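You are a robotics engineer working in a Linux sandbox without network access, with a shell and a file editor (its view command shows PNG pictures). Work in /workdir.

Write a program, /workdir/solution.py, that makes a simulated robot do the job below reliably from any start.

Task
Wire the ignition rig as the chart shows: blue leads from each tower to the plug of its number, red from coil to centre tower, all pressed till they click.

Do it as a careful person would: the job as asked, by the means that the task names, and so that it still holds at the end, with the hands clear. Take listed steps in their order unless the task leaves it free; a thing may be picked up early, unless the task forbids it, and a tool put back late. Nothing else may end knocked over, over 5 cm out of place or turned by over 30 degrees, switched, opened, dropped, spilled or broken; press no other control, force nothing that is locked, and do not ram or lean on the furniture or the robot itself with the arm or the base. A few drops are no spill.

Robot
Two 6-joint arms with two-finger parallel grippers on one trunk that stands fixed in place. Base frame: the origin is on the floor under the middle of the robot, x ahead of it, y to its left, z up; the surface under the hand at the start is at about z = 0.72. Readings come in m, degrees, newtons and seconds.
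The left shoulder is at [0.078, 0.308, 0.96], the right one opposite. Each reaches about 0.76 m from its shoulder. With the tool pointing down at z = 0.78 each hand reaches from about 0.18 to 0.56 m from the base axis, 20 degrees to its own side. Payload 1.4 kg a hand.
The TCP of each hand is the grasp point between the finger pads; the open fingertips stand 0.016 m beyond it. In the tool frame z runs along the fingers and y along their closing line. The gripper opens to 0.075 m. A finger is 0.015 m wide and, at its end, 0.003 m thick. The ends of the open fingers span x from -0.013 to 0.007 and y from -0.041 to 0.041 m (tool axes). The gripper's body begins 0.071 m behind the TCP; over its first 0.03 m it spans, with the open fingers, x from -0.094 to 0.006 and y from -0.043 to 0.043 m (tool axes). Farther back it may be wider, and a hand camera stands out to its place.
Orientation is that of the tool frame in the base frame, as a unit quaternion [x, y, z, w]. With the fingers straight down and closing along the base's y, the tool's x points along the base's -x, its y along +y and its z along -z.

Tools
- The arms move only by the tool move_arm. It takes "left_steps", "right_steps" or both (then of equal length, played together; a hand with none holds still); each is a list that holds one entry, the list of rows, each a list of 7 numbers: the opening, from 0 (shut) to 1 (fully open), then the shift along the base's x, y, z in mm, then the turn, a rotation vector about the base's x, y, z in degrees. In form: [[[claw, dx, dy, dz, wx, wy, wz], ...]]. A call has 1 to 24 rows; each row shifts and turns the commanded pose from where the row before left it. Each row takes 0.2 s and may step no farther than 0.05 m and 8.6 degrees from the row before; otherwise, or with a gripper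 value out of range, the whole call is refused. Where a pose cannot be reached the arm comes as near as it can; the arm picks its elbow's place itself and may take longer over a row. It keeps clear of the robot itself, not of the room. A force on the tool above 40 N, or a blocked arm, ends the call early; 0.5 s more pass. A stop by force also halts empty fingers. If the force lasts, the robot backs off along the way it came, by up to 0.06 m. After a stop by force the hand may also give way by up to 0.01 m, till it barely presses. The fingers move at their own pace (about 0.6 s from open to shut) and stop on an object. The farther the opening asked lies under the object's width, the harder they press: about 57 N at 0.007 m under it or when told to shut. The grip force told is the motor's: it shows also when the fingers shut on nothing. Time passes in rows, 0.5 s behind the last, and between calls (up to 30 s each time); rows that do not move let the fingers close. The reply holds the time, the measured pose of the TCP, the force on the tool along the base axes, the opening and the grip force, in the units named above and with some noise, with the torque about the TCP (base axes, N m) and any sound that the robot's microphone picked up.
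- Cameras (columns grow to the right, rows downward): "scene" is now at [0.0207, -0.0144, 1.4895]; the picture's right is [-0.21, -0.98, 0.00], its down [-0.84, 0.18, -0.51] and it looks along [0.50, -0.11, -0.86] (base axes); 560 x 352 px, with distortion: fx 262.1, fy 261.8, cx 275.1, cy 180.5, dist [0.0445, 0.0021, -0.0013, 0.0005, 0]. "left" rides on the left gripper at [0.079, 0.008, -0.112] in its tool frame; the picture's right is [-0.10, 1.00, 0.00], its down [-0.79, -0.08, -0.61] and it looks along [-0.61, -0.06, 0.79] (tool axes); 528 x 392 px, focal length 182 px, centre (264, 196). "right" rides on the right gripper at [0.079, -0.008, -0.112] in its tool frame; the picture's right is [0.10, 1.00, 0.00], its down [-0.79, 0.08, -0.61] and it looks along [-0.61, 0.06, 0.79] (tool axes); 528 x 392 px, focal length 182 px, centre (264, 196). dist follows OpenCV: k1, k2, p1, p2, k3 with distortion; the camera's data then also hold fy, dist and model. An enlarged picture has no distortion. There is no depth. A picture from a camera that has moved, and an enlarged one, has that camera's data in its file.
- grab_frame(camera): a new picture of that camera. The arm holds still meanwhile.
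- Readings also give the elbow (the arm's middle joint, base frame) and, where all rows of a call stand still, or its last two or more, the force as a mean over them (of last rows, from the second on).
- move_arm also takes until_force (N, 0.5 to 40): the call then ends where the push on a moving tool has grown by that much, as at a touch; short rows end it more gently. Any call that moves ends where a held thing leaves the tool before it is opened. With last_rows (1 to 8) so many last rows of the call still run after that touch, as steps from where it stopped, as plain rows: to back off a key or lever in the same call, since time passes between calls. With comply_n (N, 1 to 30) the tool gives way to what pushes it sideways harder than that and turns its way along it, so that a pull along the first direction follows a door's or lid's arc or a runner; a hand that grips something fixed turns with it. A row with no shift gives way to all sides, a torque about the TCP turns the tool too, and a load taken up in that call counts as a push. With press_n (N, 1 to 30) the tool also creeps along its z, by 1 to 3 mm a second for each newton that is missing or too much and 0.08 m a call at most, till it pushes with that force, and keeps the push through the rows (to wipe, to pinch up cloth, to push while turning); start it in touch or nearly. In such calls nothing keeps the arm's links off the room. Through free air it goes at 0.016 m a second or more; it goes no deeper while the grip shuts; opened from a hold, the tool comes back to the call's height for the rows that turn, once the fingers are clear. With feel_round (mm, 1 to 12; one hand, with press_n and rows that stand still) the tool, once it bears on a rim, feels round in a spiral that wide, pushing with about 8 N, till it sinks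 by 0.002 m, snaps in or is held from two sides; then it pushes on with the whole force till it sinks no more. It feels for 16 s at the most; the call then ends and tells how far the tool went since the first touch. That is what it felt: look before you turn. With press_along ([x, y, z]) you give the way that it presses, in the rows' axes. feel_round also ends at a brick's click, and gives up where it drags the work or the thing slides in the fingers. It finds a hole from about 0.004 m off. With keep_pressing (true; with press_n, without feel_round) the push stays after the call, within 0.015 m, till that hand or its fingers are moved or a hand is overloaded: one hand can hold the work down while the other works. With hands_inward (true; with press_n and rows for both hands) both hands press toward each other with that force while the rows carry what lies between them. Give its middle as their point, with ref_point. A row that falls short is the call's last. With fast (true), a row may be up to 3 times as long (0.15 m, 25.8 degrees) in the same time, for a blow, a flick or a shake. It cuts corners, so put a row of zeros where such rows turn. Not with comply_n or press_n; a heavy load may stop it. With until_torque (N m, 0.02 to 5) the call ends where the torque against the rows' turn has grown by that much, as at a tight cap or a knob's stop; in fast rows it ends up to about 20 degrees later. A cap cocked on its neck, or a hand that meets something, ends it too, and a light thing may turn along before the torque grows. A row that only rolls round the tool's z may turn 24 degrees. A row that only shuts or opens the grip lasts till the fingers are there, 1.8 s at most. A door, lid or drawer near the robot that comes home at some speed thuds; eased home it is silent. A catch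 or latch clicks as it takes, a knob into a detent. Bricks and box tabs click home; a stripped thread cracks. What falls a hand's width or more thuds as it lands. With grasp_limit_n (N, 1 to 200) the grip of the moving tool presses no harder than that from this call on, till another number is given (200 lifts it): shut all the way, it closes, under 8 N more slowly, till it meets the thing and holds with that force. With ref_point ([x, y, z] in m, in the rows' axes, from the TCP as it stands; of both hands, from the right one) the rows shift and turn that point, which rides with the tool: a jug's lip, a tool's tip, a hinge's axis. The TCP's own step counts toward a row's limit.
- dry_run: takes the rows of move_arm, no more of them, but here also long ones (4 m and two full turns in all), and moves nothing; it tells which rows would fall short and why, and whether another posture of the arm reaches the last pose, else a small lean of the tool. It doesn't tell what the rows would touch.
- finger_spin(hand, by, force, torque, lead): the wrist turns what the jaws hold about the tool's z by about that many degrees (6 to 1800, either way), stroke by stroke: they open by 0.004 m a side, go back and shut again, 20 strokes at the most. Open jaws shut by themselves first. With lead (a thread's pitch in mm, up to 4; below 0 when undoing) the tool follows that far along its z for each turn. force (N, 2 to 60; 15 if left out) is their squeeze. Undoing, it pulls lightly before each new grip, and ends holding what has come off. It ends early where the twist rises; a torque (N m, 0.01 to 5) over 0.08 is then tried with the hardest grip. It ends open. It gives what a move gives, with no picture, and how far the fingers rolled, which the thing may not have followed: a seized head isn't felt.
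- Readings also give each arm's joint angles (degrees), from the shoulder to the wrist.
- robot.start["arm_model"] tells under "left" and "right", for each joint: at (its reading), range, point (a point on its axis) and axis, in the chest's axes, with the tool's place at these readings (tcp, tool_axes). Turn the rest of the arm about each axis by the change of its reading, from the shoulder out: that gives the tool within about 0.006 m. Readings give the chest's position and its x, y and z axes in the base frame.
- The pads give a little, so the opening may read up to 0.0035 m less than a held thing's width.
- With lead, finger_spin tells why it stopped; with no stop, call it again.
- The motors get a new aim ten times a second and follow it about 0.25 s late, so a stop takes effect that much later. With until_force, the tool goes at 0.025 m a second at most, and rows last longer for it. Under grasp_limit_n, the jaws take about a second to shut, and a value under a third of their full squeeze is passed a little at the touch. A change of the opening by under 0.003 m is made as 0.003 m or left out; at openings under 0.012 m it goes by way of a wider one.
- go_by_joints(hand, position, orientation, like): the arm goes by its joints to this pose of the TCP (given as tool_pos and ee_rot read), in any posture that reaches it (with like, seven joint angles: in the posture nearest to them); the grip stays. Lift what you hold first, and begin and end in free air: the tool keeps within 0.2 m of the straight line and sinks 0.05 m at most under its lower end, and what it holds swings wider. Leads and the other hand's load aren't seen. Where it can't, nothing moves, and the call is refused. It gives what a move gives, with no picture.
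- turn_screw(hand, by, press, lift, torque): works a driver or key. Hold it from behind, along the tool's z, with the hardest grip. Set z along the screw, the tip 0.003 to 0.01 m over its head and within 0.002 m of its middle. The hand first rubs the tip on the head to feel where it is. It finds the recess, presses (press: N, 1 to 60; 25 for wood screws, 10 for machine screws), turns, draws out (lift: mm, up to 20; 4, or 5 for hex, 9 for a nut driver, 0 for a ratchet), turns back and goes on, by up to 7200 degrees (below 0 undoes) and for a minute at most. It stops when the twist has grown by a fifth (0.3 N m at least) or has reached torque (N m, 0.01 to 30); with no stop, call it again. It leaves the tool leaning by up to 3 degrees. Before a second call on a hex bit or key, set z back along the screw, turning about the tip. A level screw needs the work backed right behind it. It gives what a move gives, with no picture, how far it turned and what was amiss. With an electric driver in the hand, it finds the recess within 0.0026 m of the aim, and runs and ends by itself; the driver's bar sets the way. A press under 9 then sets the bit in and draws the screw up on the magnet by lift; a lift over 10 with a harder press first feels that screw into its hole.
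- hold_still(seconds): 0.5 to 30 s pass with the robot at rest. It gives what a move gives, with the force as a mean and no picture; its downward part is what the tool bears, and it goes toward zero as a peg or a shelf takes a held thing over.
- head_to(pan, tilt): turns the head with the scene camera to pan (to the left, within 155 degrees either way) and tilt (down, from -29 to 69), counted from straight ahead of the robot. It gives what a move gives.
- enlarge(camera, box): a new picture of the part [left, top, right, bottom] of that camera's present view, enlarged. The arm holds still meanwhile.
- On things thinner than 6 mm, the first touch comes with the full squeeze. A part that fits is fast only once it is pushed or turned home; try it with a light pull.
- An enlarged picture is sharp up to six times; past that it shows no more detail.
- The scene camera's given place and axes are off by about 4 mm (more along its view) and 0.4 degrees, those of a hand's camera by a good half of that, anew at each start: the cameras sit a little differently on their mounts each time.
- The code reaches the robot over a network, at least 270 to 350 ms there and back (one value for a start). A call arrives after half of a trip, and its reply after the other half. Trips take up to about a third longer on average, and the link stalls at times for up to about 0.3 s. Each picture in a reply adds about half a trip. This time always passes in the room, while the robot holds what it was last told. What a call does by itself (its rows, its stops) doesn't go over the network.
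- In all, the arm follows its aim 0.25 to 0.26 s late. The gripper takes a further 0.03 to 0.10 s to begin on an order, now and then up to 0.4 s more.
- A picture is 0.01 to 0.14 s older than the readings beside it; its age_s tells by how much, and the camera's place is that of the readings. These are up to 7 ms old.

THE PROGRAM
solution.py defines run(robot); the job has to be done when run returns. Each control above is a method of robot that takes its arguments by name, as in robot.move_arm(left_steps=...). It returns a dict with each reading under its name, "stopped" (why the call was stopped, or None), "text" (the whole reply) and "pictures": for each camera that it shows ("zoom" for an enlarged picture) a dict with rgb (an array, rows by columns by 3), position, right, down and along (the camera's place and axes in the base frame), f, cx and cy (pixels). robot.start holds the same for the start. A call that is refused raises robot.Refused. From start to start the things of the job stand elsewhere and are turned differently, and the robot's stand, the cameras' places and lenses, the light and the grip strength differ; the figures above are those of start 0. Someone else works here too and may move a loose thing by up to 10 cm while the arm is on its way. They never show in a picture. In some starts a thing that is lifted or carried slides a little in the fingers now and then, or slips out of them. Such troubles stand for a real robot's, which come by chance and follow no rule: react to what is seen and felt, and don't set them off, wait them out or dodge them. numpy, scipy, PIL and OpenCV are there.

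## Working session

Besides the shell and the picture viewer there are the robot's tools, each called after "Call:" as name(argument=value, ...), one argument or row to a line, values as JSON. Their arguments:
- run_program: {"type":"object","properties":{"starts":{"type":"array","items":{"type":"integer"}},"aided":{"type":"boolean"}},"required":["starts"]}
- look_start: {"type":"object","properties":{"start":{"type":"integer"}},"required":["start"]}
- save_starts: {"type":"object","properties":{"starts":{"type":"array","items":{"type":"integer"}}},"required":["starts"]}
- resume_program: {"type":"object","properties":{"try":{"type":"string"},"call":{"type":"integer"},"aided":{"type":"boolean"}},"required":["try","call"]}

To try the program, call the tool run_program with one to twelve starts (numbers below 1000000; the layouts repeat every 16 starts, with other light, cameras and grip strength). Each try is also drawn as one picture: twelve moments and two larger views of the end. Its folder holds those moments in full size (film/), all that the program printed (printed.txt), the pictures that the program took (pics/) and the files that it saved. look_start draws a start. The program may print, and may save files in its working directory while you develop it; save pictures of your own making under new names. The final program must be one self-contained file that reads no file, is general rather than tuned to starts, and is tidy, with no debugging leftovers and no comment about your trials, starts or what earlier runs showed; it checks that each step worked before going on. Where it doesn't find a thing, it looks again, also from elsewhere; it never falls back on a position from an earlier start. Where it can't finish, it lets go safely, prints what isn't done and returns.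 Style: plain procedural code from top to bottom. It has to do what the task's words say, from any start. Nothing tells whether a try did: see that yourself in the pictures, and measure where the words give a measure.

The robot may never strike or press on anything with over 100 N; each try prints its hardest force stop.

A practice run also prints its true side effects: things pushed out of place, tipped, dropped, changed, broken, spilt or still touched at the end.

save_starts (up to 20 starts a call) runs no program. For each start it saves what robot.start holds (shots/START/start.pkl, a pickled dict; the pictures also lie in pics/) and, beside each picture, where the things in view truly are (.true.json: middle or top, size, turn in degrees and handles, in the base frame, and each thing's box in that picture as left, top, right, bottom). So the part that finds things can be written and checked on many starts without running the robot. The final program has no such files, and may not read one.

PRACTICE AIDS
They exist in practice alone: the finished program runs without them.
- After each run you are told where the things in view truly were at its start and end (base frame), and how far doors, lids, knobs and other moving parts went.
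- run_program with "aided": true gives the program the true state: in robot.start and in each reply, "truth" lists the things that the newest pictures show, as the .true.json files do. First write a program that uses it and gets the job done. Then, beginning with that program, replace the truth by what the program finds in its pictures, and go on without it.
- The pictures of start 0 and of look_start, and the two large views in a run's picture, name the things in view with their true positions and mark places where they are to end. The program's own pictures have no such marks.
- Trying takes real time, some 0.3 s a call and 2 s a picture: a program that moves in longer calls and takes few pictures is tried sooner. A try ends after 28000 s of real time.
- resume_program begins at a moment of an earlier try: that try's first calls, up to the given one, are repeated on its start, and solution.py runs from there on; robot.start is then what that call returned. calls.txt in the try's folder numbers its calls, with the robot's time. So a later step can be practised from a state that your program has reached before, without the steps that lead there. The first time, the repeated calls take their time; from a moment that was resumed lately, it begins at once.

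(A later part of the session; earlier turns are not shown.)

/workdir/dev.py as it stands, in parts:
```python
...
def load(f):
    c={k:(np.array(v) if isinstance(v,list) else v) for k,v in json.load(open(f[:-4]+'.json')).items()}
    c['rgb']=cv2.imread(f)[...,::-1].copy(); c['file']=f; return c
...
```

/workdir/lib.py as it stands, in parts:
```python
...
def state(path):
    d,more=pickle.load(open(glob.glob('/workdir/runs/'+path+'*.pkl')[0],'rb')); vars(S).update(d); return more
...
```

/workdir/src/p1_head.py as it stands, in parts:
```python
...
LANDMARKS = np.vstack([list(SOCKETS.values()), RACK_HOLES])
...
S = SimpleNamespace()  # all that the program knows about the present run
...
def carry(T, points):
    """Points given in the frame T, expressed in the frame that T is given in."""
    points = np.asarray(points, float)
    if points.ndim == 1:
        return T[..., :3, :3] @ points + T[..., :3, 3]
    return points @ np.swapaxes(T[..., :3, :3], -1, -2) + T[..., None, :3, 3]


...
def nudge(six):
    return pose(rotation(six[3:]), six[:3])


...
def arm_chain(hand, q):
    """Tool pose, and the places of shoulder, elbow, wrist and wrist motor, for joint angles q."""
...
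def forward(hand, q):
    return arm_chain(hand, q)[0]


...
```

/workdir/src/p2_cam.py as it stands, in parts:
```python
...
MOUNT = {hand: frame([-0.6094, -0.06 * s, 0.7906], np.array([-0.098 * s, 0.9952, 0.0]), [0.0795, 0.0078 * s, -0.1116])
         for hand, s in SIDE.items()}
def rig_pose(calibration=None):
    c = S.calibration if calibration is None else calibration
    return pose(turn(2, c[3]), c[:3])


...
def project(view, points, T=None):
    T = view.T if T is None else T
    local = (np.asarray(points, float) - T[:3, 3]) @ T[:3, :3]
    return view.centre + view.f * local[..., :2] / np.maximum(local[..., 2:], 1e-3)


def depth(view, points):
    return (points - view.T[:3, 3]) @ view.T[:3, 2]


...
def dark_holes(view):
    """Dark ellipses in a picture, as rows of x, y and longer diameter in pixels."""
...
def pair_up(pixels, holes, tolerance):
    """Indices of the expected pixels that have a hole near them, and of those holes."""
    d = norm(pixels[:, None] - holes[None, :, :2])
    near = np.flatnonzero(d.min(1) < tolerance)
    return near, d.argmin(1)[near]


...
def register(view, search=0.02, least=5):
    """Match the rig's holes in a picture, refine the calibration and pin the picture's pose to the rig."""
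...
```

Call:
run_program(
  starts=[3,9,1],
)

```text
start 3: the program ran to its end; ended at 245 s after 156 calls; force stops 0; side effects: none; picture: runs/011_start3/film.png
truly, at the start (base frame, m): blue ignition lead middle [0.494, 0.113, 0.735]; black boot middle [0.358, 0.077, 0.728], turned -146.0 degrees; black boot middle [0.63, 0.076, 0.74], turned 24.0 degrees; blue ignition lead middle [0.407, 0.159, 0.735]; black boot middle [0.32, 0.146, 0.728], turned 58.0 degrees; black boot middle [0.507, 0.142, 0.728], turned 76.0 degrees; blue ignition lead middle [0.624, 0.065, 0.733]; black boot middle [0.586, -0.01, 0.727], turned 163.0 degrees; black boot middle [0.687, 0.193, 0.728], turned -89.0 degrees; blue ignition lead middle [0.452, -0.287, 0.727]; black boot middle [0.374, -0.286, 0.74], turned 90.0 degrees; black boot middle [0.546, -0.244, 0.729], turned -26.0 degrees; blue ignition lead middle [0.375, -0.345, 0.742]; black boot middle [0.312, -0.446, 0.729], turned 169.0 degrees; black boot middle [0.5, -0.321, 0.728], turned 164.0 degrees; blue ignition lead middle [0.302, -0.437, 0.733]
truly, at the end (base frame, m): blue ignition lead middle [0.494, 0.113, 0.735]; black boot middle [0.358, 0.077, 0.728], turned -146.0 degrees; black boot middle [0.63, 0.076, 0.74], turned 24.0 degrees; blue ignition lead middle [0.407, 0.159, 0.735]; black boot middle [0.32, 0.146, 0.728], turned 58.0 degrees; black boot middle [0.507, 0.142, 0.728], turned 76.0 degrees; blue ignition lead middle [0.624, 0.065, 0.733]; black boot middle [0.586, -0.01, 0.727], turned 163.0 degrees; black boot middle [0.687, 0.193, 0.728], turned -89.0 degrees; blue ignition lead middle [0.452, -0.287, 0.727]; black boot middle [0.374, -0.286, 0.74], turned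 90.0 degrees; black boot middle [0.546, -0.244, 0.729], turned -26.0 degrees; blue ignition lead middle [0.375, -0.345, 0.742]; black boot middle [0.312, -0.446, 0.729], turned 169.0 degrees; black boot middle [0.5, -0.321, 0.728], turned 164.0 degrees; blue ignition lead middle [0.302, -0.437, 0.733]
[8 8s cpu0] True [ 0.3731 -0.133   0.0003 -0.0002]
[9 8s cpu0] (0.23, 0.0, 0.0, 0.3)
[28 64s cpu1] True
[28 64s cpu1] checkpoint 
[28 64s cpu1] 420

start 9: the program ran to its end; ended at 249 s after 162 calls; force stops 0; side effects: none; picture: runs/011_start9/film.png
truly, at the start (base frame, m): blue ignition lead middle [0.554, 0.066, 0.746]; black boot middle [0.548, 0.212, 0.736], turned -166.0 degrees; black boot middle [0.587, 0.04, 0.733], turned -79.0 degrees; blue ignition lead middle [0.574, 0.177, 0.733]; black boot middle [0.414, 0.201, 0.727], turned -69.0 degrees; black boot middle [0.689, 0.203, 0.728], turned 109.0 degrees; blue ignition lead middle [0.488, 0.25, 0.727]; black boot middle [0.383, 0.286, 0.728], turned 121.0 degrees; black boot middle [0.561, 0.276, 0.728], turned 44.0 degrees; blue ignition lead middle [0.509, -0.249, 0.754]; black boot middle [0.398, -0.249, 0.728], turned 51.0 degrees; blue ignition lead middle [0.469, -0.254, 0.735]; black boot middle [0.388, -0.293, 0.728], turned 133.0 degrees; black boot middle [0.595, -0.194, 0.728], turned 153.0 degrees; blue ignition lead middle [0.591, -0.265, 0.736]; black boot middle [0.459, -0.263, 0.728], turned 37.0 degrees
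truly, at the end (base frame, m): blue ignition lead middle [0.554, 0.066, 0.746]; black boot middle [0.548, 0.212, 0.736], turned -166.0 degrees; black boot middle [0.587, 0.04, 0.733], turned -79.0 degrees; blue ignition lead middle [0.574, 0.177, 0.733]; black boot middle [0.414, 0.201, 0.727], turned -69.0 degrees; black boot middle [0.689, 0.203, 0.728], turned 109.0 degrees; blue ignition lead middle [0.488, 0.25, 0.727]; black boot middle [0.383, 0.286, 0.728], turned 121.0 degrees; black boot middle [0.561, 0.276, 0.728], turned 44.0 degrees; blue ignition lead middle [0.509, -0.249, 0.754]; black boot middle [0.398, -0.249, 0.728], turned 51.0 degrees; black boot middle [0.553, -0.234, 0.728], turned -123.0 degrees; blue ignition lead middle [0.469, -0.254, 0.735]; black boot middle [0.388, -0.293, 0.728], turned 133.0 degrees; black boot middle [0.595, -0.194, 0.728], turned 153.0 degrees; blue ignition lead middle [0.591, -0.265, 0.736]
[8 7s cpu0] True [ 0.4257 -0.0351 -0.001   0.002 ]
[9 7s cpu0] (np.float64(0.27575238095238125), np.float64(0.028000000000000302), np.float64(-0.16353267415325692), np.float64(0.23199999999999982))
[33 66s cpu1] True
[33 66s cpu1] checkpoint 
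[33 66s cpu1] 537

start 1: the program ran to its end; ended at 227 s after 154 calls; force stops 0; side effects: none; picture: runs/011_start1/film.png
truly, at the start (base frame, m): blue ignition lead middle [0.426, 0.066, 0.738]; black boot middle [0.273, 0.055, 0.746], turned -90.0 degrees; black boot middle [0.579, 0.055, 0.746], turned 90.0 degrees; blue ignition lead middle [0.515, 0.145, 0.74]; black boot middle [0.364, 0.112, 0.728], turned -160.0 degrees; black boot middle [0.633, 0.112, 0.728], turned 65.0 degrees; blue ignition lead middle [0.483, 0.061, 0.731]; black boot middle [0.387, 0.044, 0.729], turned -121.0 degrees; black boot middle [0.53, 0.014, 0.73], turned 45.0 degrees; blue ignition lead middle [0.496, -0.284, 0.725]; black boot middle [0.353, -0.352, 0.728], turned 9.0 degrees; black boot middle [0.601, -0.253, 0.728], turned -84.0 degrees; blue ignition lead middle [0.427, -0.456, 0.734]; black boot middle [0.309, -0.43, 0.728], turned -61.0 degrees; blue ignition lead middle [0.395, -0.35, 0.729]; black boot middle [0.253, -0.434, 0.728], turned -49.0 degrees
truly, at the end (base frame, m): blue ignition lead middle [0.426, 0.066, 0.738]; black boot middle [0.273, 0.055, 0.746], turned -90.0 degrees; black boot middle [0.579, 0.055, 0.746], turned 90.0 degrees; blue ignition lead middle [0.515, 0.145, 0.74]; black boot middle [0.364, 0.112, 0.728], turned -160.0 degrees; black boot middle [0.633, 0.112, 0.728], turned 65.0 degrees; blue ignition lead middle [0.483, 0.061, 0.731]; black boot middle [0.387, 0.044, 0.729], turned -121.0 degrees; black boot middle [0.53, 0.014, 0.73], turned 45.0 degrees; blue ignition lead middle [0.496, -0.284, 0.725]; black boot middle [0.353, -0.352, 0.728], turned 9.0 degrees; black boot middle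 [0.601, -0.253, 0.728], turned -84.0 degrees; blue ignition lead middle [0.427, -0.456, 0.734]; black boot middle [0.309, -0.43, 0.728], turned -61.0 degrees; black boot middle [0.503, -0.376, 0.727], turned -62.0 degrees; blue ignition lead middle [0.395, -0.35, 0.729]
[8 7s cpu0] True [ 0.3737 -0.1305 -0.0019  0.0049]
[9 7s cpu0] (np.float64(0.27687850467289726), np.float64(-0.047999999999999765), np.float64(0.008424730631729594), np.float64(0.22799999999999981))
[26 51s cpu1] True
[26 51s cpu1] checkpoint 
[26 51s cpu1] 444
```

```bash
cd /workdir && cat > t6.py <<'E'
from lib import *
import copy
D={}
for s in (3,9,1):
  state(f'011_start{s}/ck_'); V,c0,P0=pickle.load(open(glob.glob(f'runs/011_start{s}/keep*views.pkl')[0],'rb'))
  D[s]=[]
  for pair in V:
    out=[]; ms=[]
    for v in pair:
        S.calibration,S.covariance=c0.copy(),P0.copy(); T0=v.T.copy()
        ok=register(v,0.05,6)
        H=dark_holes(v); M=carry(rig_pose(),LANDMARKS)
        if not ok: out.append('%-24s'%'-'); ms.append(None); continue
        i,j=pair_up(project(v,M),H,1.5)
        e=(H[j,:2]-project(v,carry(rig_pose(c0),LANDMARKS[i]),T0))*depth(v,M[i])[:,None]/v.f*1000
        out.append('%2d %-20s'%(len(i),np.median(e,0).round(1))); v.rgb=None; ms.append((v,i,H[j,:2]))
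    if s==3: print(s,*out,np.degrees(pair[1].joints).round(),np.degrees(pair[1].joints-pair[0].joints).round(2))
    if ms[1]: D[s].append(ms[1])
  D[s]=(c0,D[s])
pickle.dump(D,open('t6.pkl','wb'))
E
python3 t6.py
```

```text
3 12 [ 1.7 -7.7]          12 [ 1.8 -7.5]          [ 41.  16. 100.  75.  25.  81.] [ 0.02 -0.03  0.04 -0.01  0.02  0.02]
3 10 [-3.   2.9]          10 [-3.1  2.8]          [27.  1. 94. 57. 38. 73.] [-0.   -0.   -0.03 -0.01  0.01  0.  ]
3 14 [-2.2  0.7]          13 [-2.3  0.8]          [23.  3. 99. 59. 35. 99.] [-0.03  0.03 -0.    0.03 -0.02 -0.02]
3 16 [-0.8 -0.5]          18 [-0.8 -0.5]          [ 43. -13. 120.  39.  83. 110.] [ 0.   -0.    0.01 -0.    0.02  0.  ]
3 14 [-2.1 -1.8]          15 [-2.  -1.8]          [ 45. -15. 120.  42.  83.  56.] [ 0.01 -0.02  0.01  0.02 -0.   -0.02]
3 12 [-1.   2.3]          11 [-1.   2.1]          [ 38.   1. 110.  28.  56.  35.] [-0.01  0.01 -0.04 -0.02 -0.04 -0.04]
3 16 [-7.9  1.4]          17 [-8.   1.2]          [51.  3. 88. 57. 39. 27.] [ 0.01 -0.01 -0.06  0.08 -0.01 -0.01]
3  9 [ 0.7 -2.4]           9 [ 0.7 -2.5]          [33. 30. 82. 53. 61. 19.] [-0.01  0.   -0.02 -0.01  0.01 -0.01]
3 13 [-1.6 -0.9]          13 [-1.4 -0.8]          [46. 15. 79. 59. 79. 15.] [ 0.01 -0.01 -0.02  0.01  0.04 -0.01]
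3  8 [ 5.4 -6.4]           8 [ 5.3 -6.3]          [ 22.  -8. 105.  70.  95.  22.] [-0.05 -0.04  0.06 -0.01  0.01 -0.  ]
3 16 [ 0.4 -4.7]          17 [ 0.4 -4.8]          [ 46.  -2.  93.  43. 103. -43.] [ 0.01 -0.02 -0.   -0.01  0.03 -0.04]
3 13 [-0.8 -7.3]          13 [-0.8 -7.5]          [ 43.  30.  61.  72. 117. -29.] [-0.02  0.01 -0.    0.02  0.01  0.02]
3 12 [ 1.8 -1.5]          13 [ 1.7 -1.2]          [ 70.  21.  89.  41. 142.   0.] [ 0.    0.    0.01 -0.04  0.02  0.03]
3 -                        -                        [ 69.  25. 107. -12. 146. -29.] [ 0.02  0.07 -0.01 -0.15  0.16 -0.04]
3 13 [-1.3 -8.3]          14 [-1.5 -8.2]          [ 40. -30. 127.   6. 109. -60.] [ 0.   -0.03  0.04  0.03 -0.01 -0.02]
3 14 [-0.6 -4. ]          14 [-0.7 -4.1]          [ 58. -28. 145. -13. 105. -97.] [-0.   -0.01  0.03 -0.01 -0.02 -0.02]
3 13 [-4.9 -8.2]          15 [-5.1 -9.4]          [  54.   -8.  103.   -5.  100. -108.] [-0.    0.01 -0.05  0.04  0.   -0.01]
3  8 [-3.2 -5.5]           9 [-3.5 -5.6]          [  26.  -41.  164.  -21.   65. -105.] [-0.02 -0.    0.02 -0.06 -0.04  0.  ]
3  9 [-1.7 -8.2]           9 [-1.9 -8.9]          [ 24. -59. 157.  -8.  56. -69.] [-0.07 -0.07 -0.04  0.08 -0.2   0.03]
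3  7 [-0.7 -4.2]           6 [-0.1 -4. ]          [ 47.  -8. 159. -65.  85. -81.] [ 0.03  0.06  0.02 -0.14  0.08 -0.03]
3 -                        -                        [ 28.  19. 130. -58.  24. -77.] [-0.01  0.02 -0.02 -0.01 -0.03  0.  ]
3 10 [ 0.9 -6.8]          10 [ 0.9 -6.8]          [ 21.  18.  69.  51.  56. -50.] [-0.   -0.01 -0.02  0.03  0.02  0.02]
3 10 [-4.1 -2.5]           9 [-4.3 -2.4]          [42. 31. 87. 24. 35. 61.] [ 0.01  0.03  0.1  -0.07 -0.01  0.04]
3  9 [-8.  -2.1]           9 [-8.1 -2.1]          [ 51.  19. 105.   6.  31.  82.] [ 0.   -0.01 -0.01 -0.02 -0.01  0.02]
3 15 [-0.8  1.5]          15 [-0.9  1.3]          [ 20.  22. 128.  -0.  31. 109.] [-0.02  0.    0.03 -0.    0.    0.01]
3 12 [-1.7  5. ]          11 [-1.7  4.5]          [ -8. -17. 141.  21.  11.  89.] [-0.02 -0.   -0.    0.08 -0.03 -0.07]
3  6 [-1.4  1.5]           6 [-1.4  1.6]          [  9. -40. 147.  13.  27.  64.] [ 0.03  0.    0.04 -0.06  0.04  0.02]
3  7 [-1.2 -0.5]          10 [-1.5  0.4]          [ 19. -46. 147.  28.  38.  74.] [-0.12  0.03 -0.15  0.73  0.04 -0.12]
3  7 [-1.1  4.8]           6 [-0.8  4.4]          [ -1. -56. 151.  17.  32.  85.] [ 0.   -0.    0.01 -0.01 -0.    0.02]
3 12 [-1.9  2.5]          14 [-2.   2.7]          [ 36. -45. 155.   6.  82. 101.] [ 0.03  0.01  0.03 -0.03  0.08  0.03]
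3  9 [-6.4 -2.3]           9 [-6.  -2.4]          [ 50.  19. 127. -47.  64.  95.] [ 0.01  0.02 -0.03 -0.07 -0.01 -0.01]
3 15 [-3.5  2.8]          15 [-3.5  3.3]          [57. 26. 43. 64. 91. 81.] [ 0.04  0.13 -0.55  0.5   0.22 -0.02]
```

```bash
cd /workdir && cat > t7.py <<'E'
from lib import *
D=pickle.load(open('t6.pkl','rb'))
def torques(hand,q):
    # gravity torque about each joint (sign of q), rough masses
    def U(q):
        T,sh,el,wr,mo=arm_chain(hand,q)
        return 9.81*(1.2*(sh+el)[...,2]/2+0.3*el[...,2]+0.7*(el+wr)[...,2]/2+0.35*wr[...,2]+0.35*mo[...,2]+0.9*carry(T,[-0.035,0,-0.12])[...,2]+0.1*carry(T,[0.08,0,-0.12])[...,2])
    return np.stack([-(U(q+1e-4*e)-U(q-1e-4*e))/2e-4 for e in np.eye(6)],-1)
def feats(V,names):
    q=np.array([v.joints for v,_,_ in V]); tq=torques('left',q); dr=np.sign(q-np.array([v.before for v,_,_ in V]))
    F={'off':np.ones_like(q),'comp':tq/np.array([1,5,3,1.5,1,.3]),'sign':np.tanh(tq/np.array([1,.5,.5,.2,.1,.05])),'dir':dr,'lin':q-q.mean(0),'sin':np.sin(q),'cos':np.cos(q),'sin2':np.sin(2*q),'cos2':np.cos(2*q)}
    return np.stack([F[n] for n in names],0)
def fit(s,names,verbose=False):
    c0,V=D[s]; F=feats(V,names); q=np.array([v.joints for v,_,_ in V]); n=len(names)*6
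    def res(x,raw=False):
        dq=(x[:n].reshape(-1,1,6)*F).sum(0); C=forward('left',q+dq)@MOUNT['left']@nudge(x[n:n+6]); M=carry(rig_pose(c0[:4]+x[n+6:n+10]),LANDMARKS)
        r=[(project(v,M[i],C[k])-h)*((M[i]-C[k][:3,3])@C[k][:3,2])[:,None]/v.f*1000 for k,(v,i,h) in enumerate(V)]
        if raw: return r
        return np.r_[np.concatenate([a/np.sqrt(len(a)) for a in r]).ravel()/0.4,x[:n]/0.03,x[n:n+6]/np.r_[[.0025]*3,[.004]*3],x[n+6:]/[.005,.005,.002,.01]]
    f=least_squares(res,np.zeros(n+10),x_scale=0.01); r=res(f.x,True)
    per=np.array([np.sqrt((a**2).sum(1).mean()) for a in r])
    if verbose: print(np.degrees(f.x[:n]).reshape(-1,6).round(2),f.x[n:]*1000,per.round(1))
    return np.sqrt((per**2).mean())
if __name__=='__main__':
  for names in (['off'],['off','comp'],['off','sign'],['off','dir'],['off','lin'],['off','sin','cos'],['off','sin2','cos2'],['off','comp','sign'],['off','comp','dir'],['off','comp','sin','cos'],['off','comp','sign','dir']):
    print(names,[round(fit(s,names),2) for s in D])
E
python3 t7.py
```

```text
['off'] [np.float64(2.67), np.float64(1.9), np.float64(1.98)]
['off', 'comp'] [np.float64(2.13), np.float64(1.39), np.float64(1.43)]
['off', 'sign'] [np.float64(2.43), np.float64(1.59), np.float64(1.79)]
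['off', 'dir'] [np.float64(2.06), np.float64(1.53), np.float64(1.36)]
['off', 'lin'] [np.float64(2.1), np.float64(1.41), np.float64(1.58)]
['off', 'sin', 'cos'] [np.float64(2.05), np.float64(1.36), np.float64(1.49)]
['off', 'sin2', 'cos2'] [np.float64(2.17), np.float64(1.47), np.float64(1.49)]
['off', 'comp', 'sign'] [np.float64(1.95), np.float64(1.25), np.float64(1.41)]
['off', 'comp', 'dir'] [np.float64(1.65), np.float64(1.05), np.float64(0.75)]
['off', 'comp', 'sin', 'cos'] [np.float64(1.89), np.float64(1.24), np.float64(1.34)]
['off', 'comp', 'sign', 'dir'] [np.float64(1.62), np.float64(0.86), np.float64(0.71)]
```

```bash
cd /workdir && python3 -c "
from t7 import *
for s in D: print(fit(s,['off','comp','sign','dir'],True))
c0,V=D[1]; print(torques('left',np.array([v.joints for v,_,_ in V])).round(2)[:12])
"
```

```text
[[-0.7  -0.64  0.29  2.16 -1.25 -1.33]
 [ 0.    0.49  0.27  0.44  0.76 -0.14]
 [-0.    0.04  0.29  0.2  -0.01  0.06]
 [-0.14 -0.01 -0.03 -0.02 -0.01 -0.05]] [ 3.3727  2.2428  1.128  -0.6679  1.1003  0.0595 -6.1161  3.4619  1.3224  4.9697] [2.4 1.2 1.3 1.1 1.2 1.5 2.4 2.3 1.7 1.  1.3 1.2 2.6 1.9 1.  1.9 0.5 1.3 2.1 2.  1.  2.2 1.5 1.8 0.7 1.4 1.  1.2 2.1 1.4]
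1.6169510403725256
[[-0.59 -1.1   0.29  1.68 -0.88 -1.53]
 [ 0.    0.26  0.06  0.39  0.3   0.21]
 [-0.    0.45  0.28  0.27  0.12 -0.03]
 [-0.11 -0.05 -0.01 -0.02 -0.06 -0.06]] [-0.6185  1.9362 -2.6969  3.2864  0.6166  1.3225 -4.3277  1.4744  2.5132  2.4578] [0.5 0.8 1.4 0.8 0.5 1.2 0.4 0.5 0.7 0.8 0.7 0.8 0.9 0.9 0.5 0.8 0.8 1.4 0.8 0.9 1.2 1.2 0.7 0.4 0.7 0.9 0.9 0.9 0.8 0.8 0.6]
0.8611532443638646
[[ 0.4  -0.46 -0.18 -2.    1.18  3.11]
 [ 0.    0.23  0.02  0.51  0.46 -0.04]
 [-0.    0.17 -0.18  0.02  0.12  0.05]
 [-0.13 -0.04 -0.01 -0.03 -0.05 -0.  ]] [-0.3244 -0.5978 -0.5398 -1.7883  1.741   0.247  -1.0405  1.318   0.6777  0.8729] [0.6 0.9 0.8 0.6 0.4 1.4 0.3 0.4 0.3 0.2 0.7 0.7 0.3 0.8 0.8 0.4 0.3 1.3 1.2 0.6 0.8 0.6 0.5 0.4 0.4 0.6 0.7 0.9 0.6 0.4 1.  0.8]
0.7102534734334374
[[-0.   10.    5.5   0.61  0.4  -0.17]
 [-0.    8.81  5.12  0.09  0.41 -0.04]
 [-0.    8.85  5.65  0.59  0.24 -0.09]
 [-0.    5.98  5.76  0.75  0.28 -0.14]
 [-0.    3.67  5.73  0.66  0.21 -0.09]
 [-0.    3.47  5.8   0.97  0.17 -0.12]
 [-0.    1.99  5.21  0.14  0.39 -0.06]
 [-0.    1.03  5.49  0.57  0.38 -0.13]
 [-0.    3.82  5.48  0.43  0.48  0.  ]
 [-0.    5.95  5.47  0.4   0.48 -0.03]
 [-0.    8.44  6.    1.05  0.28 -0.13]
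 [-0.   10.32  5.65  1.09  0.25 -0.17]]
```

```bash
cd /workdir && cat > t8.py <<'E'
from t7 import *
for s in D:
    c0,V=D[s]; M=carry(rig_pose(c0),LANDMARKS); o=[]
    for v,i,h in V:
        f=least_squares(lambda e:(project(v,M[i],v.T@nudge(e))-h).ravel(),np.zeros(6),x_scale=.01); o.append(np.sqrt((f.fun**2).mean()))
    print(s,np.round(o,2))
for names in (['off','comp','dir','lin'],['off','comp','dir','sin','cos'],['off','comp','dir','sin2','cos2'],):
    print(names,[round(fit(s,names),2) for s in D])
# per-view joint residuals after the base model
s=3; c0,V=D[s]; names=['off','comp','dir']; F=feats(V,names); q=np.array([v.joints for v,_,_ in V]); n=len(names)*6; N=len(V)
def res(x):
    e=x[n+10:].reshape(N,6)
    dq=(x[:n].reshape(-1,1,6)*F).sum(0)+e; C=forward('left',q+dq)@MOUNT['left']@nudge(x[n:n+6]); M=carry(rig_pose(c0[:4]+x[n+6:n+10]),LANDMARKS)
    r=[(project(v,M[i],C[k])-h) for k,(v,i,h) in enumerate(V)]
    return np.r_[np.concatenate(r).ravel()/0.3,x[:n]/0.03,x[n:n+6]/np.r_[[.0025]*3,[.004]*3],x[n+6:n+10]/[.005,.005,.002,.01],e.ravel()/0.003]
f=least_squares(res,np.zeros(n+10+6*N),x_scale=.01,max_nfev=8)
tq=torques('left',q); E=np.degrees(f.x[n+10:].reshape(N,6))
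print(np.degrees(f.x[:n]).reshape(-1,6).round(2), E.std(0))
for k in range(N): print(E[k].round(2),np.degrees(q[k]-V[k][0].before).round(),tq[k].round(2)[1:])
E
python3 t8.py
```

```text
3 [0.15 0.11 0.12 0.14 0.16 0.14 0.16 0.12 0.1  0.11 0.14 0.11 0.13 0.17 0.1  0.11 0.2  0.2  0.06 0.11 0.16 0.15 0.21 0.14 0.08 0.16 0.19 0.19 0.11 0.1 ]
9 [0.11 0.26 0.14 0.12 0.11 0.1  0.13 0.1  0.08 0.19 0.11 0.15 0.14 0.11 0.18 0.11 0.11 0.1  0.13 0.24 0.15 0.11 0.15 0.11 0.13 0.11 0.09 0.1  0.14 0.09 0.1 ]
1 [0.12 0.17 0.07 0.13 0.08 0.14 0.1  0.14 0.08 0.07 0.12 0.11 0.12 0.11 0.08 0.1  0.09 0.06 0.08 0.08 0.1  0.14 0.07 0.07 0.09 0.1  0.11 0.08 0.09 0.1  0.25 0.13]
['off', 'comp', 'dir', 'lin'] [np.float64(1.54), np.float64(0.93), np.float64(0.69)]
['off', 'comp', 'dir', 'sin', 'cos'] [np.float64(1.54), np.float64(0.87), np.float64(0.64)]
['off', 'comp', 'dir', 'sin2', 'cos2'] [np.float64(1.6), np.float64(0.86), np.float64(0.63)]
[[-0.41 -0.17  1.13  2.32 -0.75 -1.69]
 [-0.    0.19 -0.27  0.76  0.48 -0.03]
 [-0.1  -0.02 -0.04 -0.09  0.05 -0.01]] [0.1679 0.1407 0.1247 0.1762 0.2185 0.2597]
[-0.44 -0.07  0.25 -0.27  0.17  0.29] [ 28. -23.  14.  17.   1.   3.] [ 7.28  4.88 -0.06  0.49  0.01]
[ 0.   -0.08  0.01 -0.01 -0.12  0.2 ] [-13. -16.  -6. -20.  13.  -6.] [ 5.79  5.63  0.62  0.42 -0.13]
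[-0.11 -0.2   0.07 -0.08  0.01  0.2 ] [-3.  1.  6. -1. -2. 28.] [ 5.99  5.61  0.53  0.46 -0.04]
[-0.04 -0.12  0.17 -0.23  0.05  0.1 ] [ 20. -16.  21. -24.  49.  13.] [ 4.18  6.04  0.98  0.2  -0.1 ]
[-0.03  0.05  0.05 -0.03  0.18  0.15] [  3.  -3.  -0.   1.   0. -53.] [ 3.68  5.87  0.8   0.19 -0.1 ]
[-0.01  0.04 -0.03  0.09  0.14 -0.12] [ -6.  15. -10. -18. -26. -18.] [ 6.02  5.9   0.86  0.26 -0.15]
[0.19 0.27 0.18 0.05 0.47 0.08] [ 14.   1. -22.  27. -16.  -6.] [ 6.03  5.57  0.62  0.35 -0.17]
[-0.14 -0.14 -0.08  0.03  0.08  0.17] [-18.  26.  -6.  -7.  23.  -6.] [ 9.66  5.34  0.32  0.27 -0.11]
[0.   0.08 0.07 0.02 0.18 0.27] [ 14. -16.  -2.   3.  18.  -2.] [ 7.9   5.61  0.6   0.13 -0.06]
[-0.07 -0.11 -0.14  0.08 -0.31  0.24] [-23. -25.  26.   8.  17.   9.] [ 4.12  5.36  0.32  0.04 -0.  ]
[ 0.16  0.06 -0.09 -0.04  0.08  0.2 ] [ 25.   6. -12. -29.   9. -63.] [ 5.69  5.96  1.01 -0.17  0.12]
[ 0.12 -0.09 -0.03  0.14  0.12  0.45] [ -2.  31. -32.  26.  15.  16.] [ 9.64  5.33  0.38 -0.28  0.1 ]
[ 0.08  0.31  0.18 -0.32  0.23 -0.07] [ 27. -11.  28. -33.  26.  31.] [ 8.64  5.63  0.59 -0.31  0.14]
[ 0.23  0.09 -0.09 -0.13  0.04 -0.09] [-29. -55.  20.  15. -36. -29.] [ 2.12  6.37  1.33 -0.07  0.18]
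[ 0.04  0.09 -0.03 -0.03  0.01 -0.19] [ 20.   1.  17. -22.  -3. -35.] [ 2.36  6.31  1.37 -0.07  0.19]
[ 0.42  0.05  0.07 -0.    0.09 -0.12] [ -3.  18. -41.   5.  -5.  -9.] [5.19 6.41 1.39 0.   0.19]
[-0.08  0.1  -0.18  0.03 -0.22 -0.11] [-27. -34.  60. -19. -34.   5.] [0.7  6.29 1.49 0.   0.19]
[-0.    0.02 -0.1   0.13 -0.28 -0.15] [ -2. -19.  -7.  10.  -8.  38.] [-0.84  6.5   1.46 -0.    0.19]
[ 0.02 -0.23  0.03 -0.   -0.37 -0.37] [ 23.  50.   3. -60.  30. -10.] [3.63 4.88 1.44 0.01 0.2 ]
[ 0.07 -0.32 -0.11  0.19 -0.    0.05] [ -6.  -2. -61. 106.  32.  29.] [8.45 5.85 1.   0.1  0.05]
[-0.18 -0.02  0.16  0.3   0.23 -0.47] [ 22.  12.  19. -30. -20. 112.] [10.01  5.66  0.74  0.37 -0.17]
[ 0.01  0.17  0.18  0.52  0.36 -0.65] [ 10. -13.  18. -21.  -4.  24.] [ 8.39  5.67  0.9   0.31 -0.17]
[-0.23 -0.16 -0.23  0.15 -0.18 -0.06] [-31.   2.  23.  -9.   1.  28.] [ 7.46  4.3   0.74  0.42 -0.05]
[-0.28  0.04 -0.19  0.09 -0.55  0.19] [-27. -39.  14.  18. -19. -18.] [ 2.94  5.37  0.63  0.4  -0.12]
[-0.01 -0.14 -0.04  0.04 -0.14  0.05] [ 18. -25.   6. -10.  16. -24.] [ 0.45  6.    0.93  0.24 -0.2 ]
[ 0.02  0.06  0.05 -0.11 -0.09  0.13] [11. -6.  1. 12. 12. 12.] [-0.12  6.    0.93  0.3  -0.18]
[ 0.07 -0.07 -0.17 -0.25 -0.13  0.23] [-19. -11.   5. -13.  -5.  13.] [-1.02  6.05  1.03  0.19 -0.19]
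[ 0.1   0.05  0.01 -0.28 -0.07 -0.18] [ 37.  10.   4. -14.  51.  19.] [ 0.34  6.4   1.35  0.11 -0.17]
[-0.19  0.13 -0.06  0.09 -0.17 -0.59] [ 15.  63. -28. -56. -17.  -4.] [ 7.82  5.08  1.32  0.06 -0.2 ]
[ 0.27  0.14  0.12 -0.16  0.19  0.16] [  7.   7. -84. 109.  28. -12.] [ 9.12  5.33  1.14  0.13 -0.14]
```

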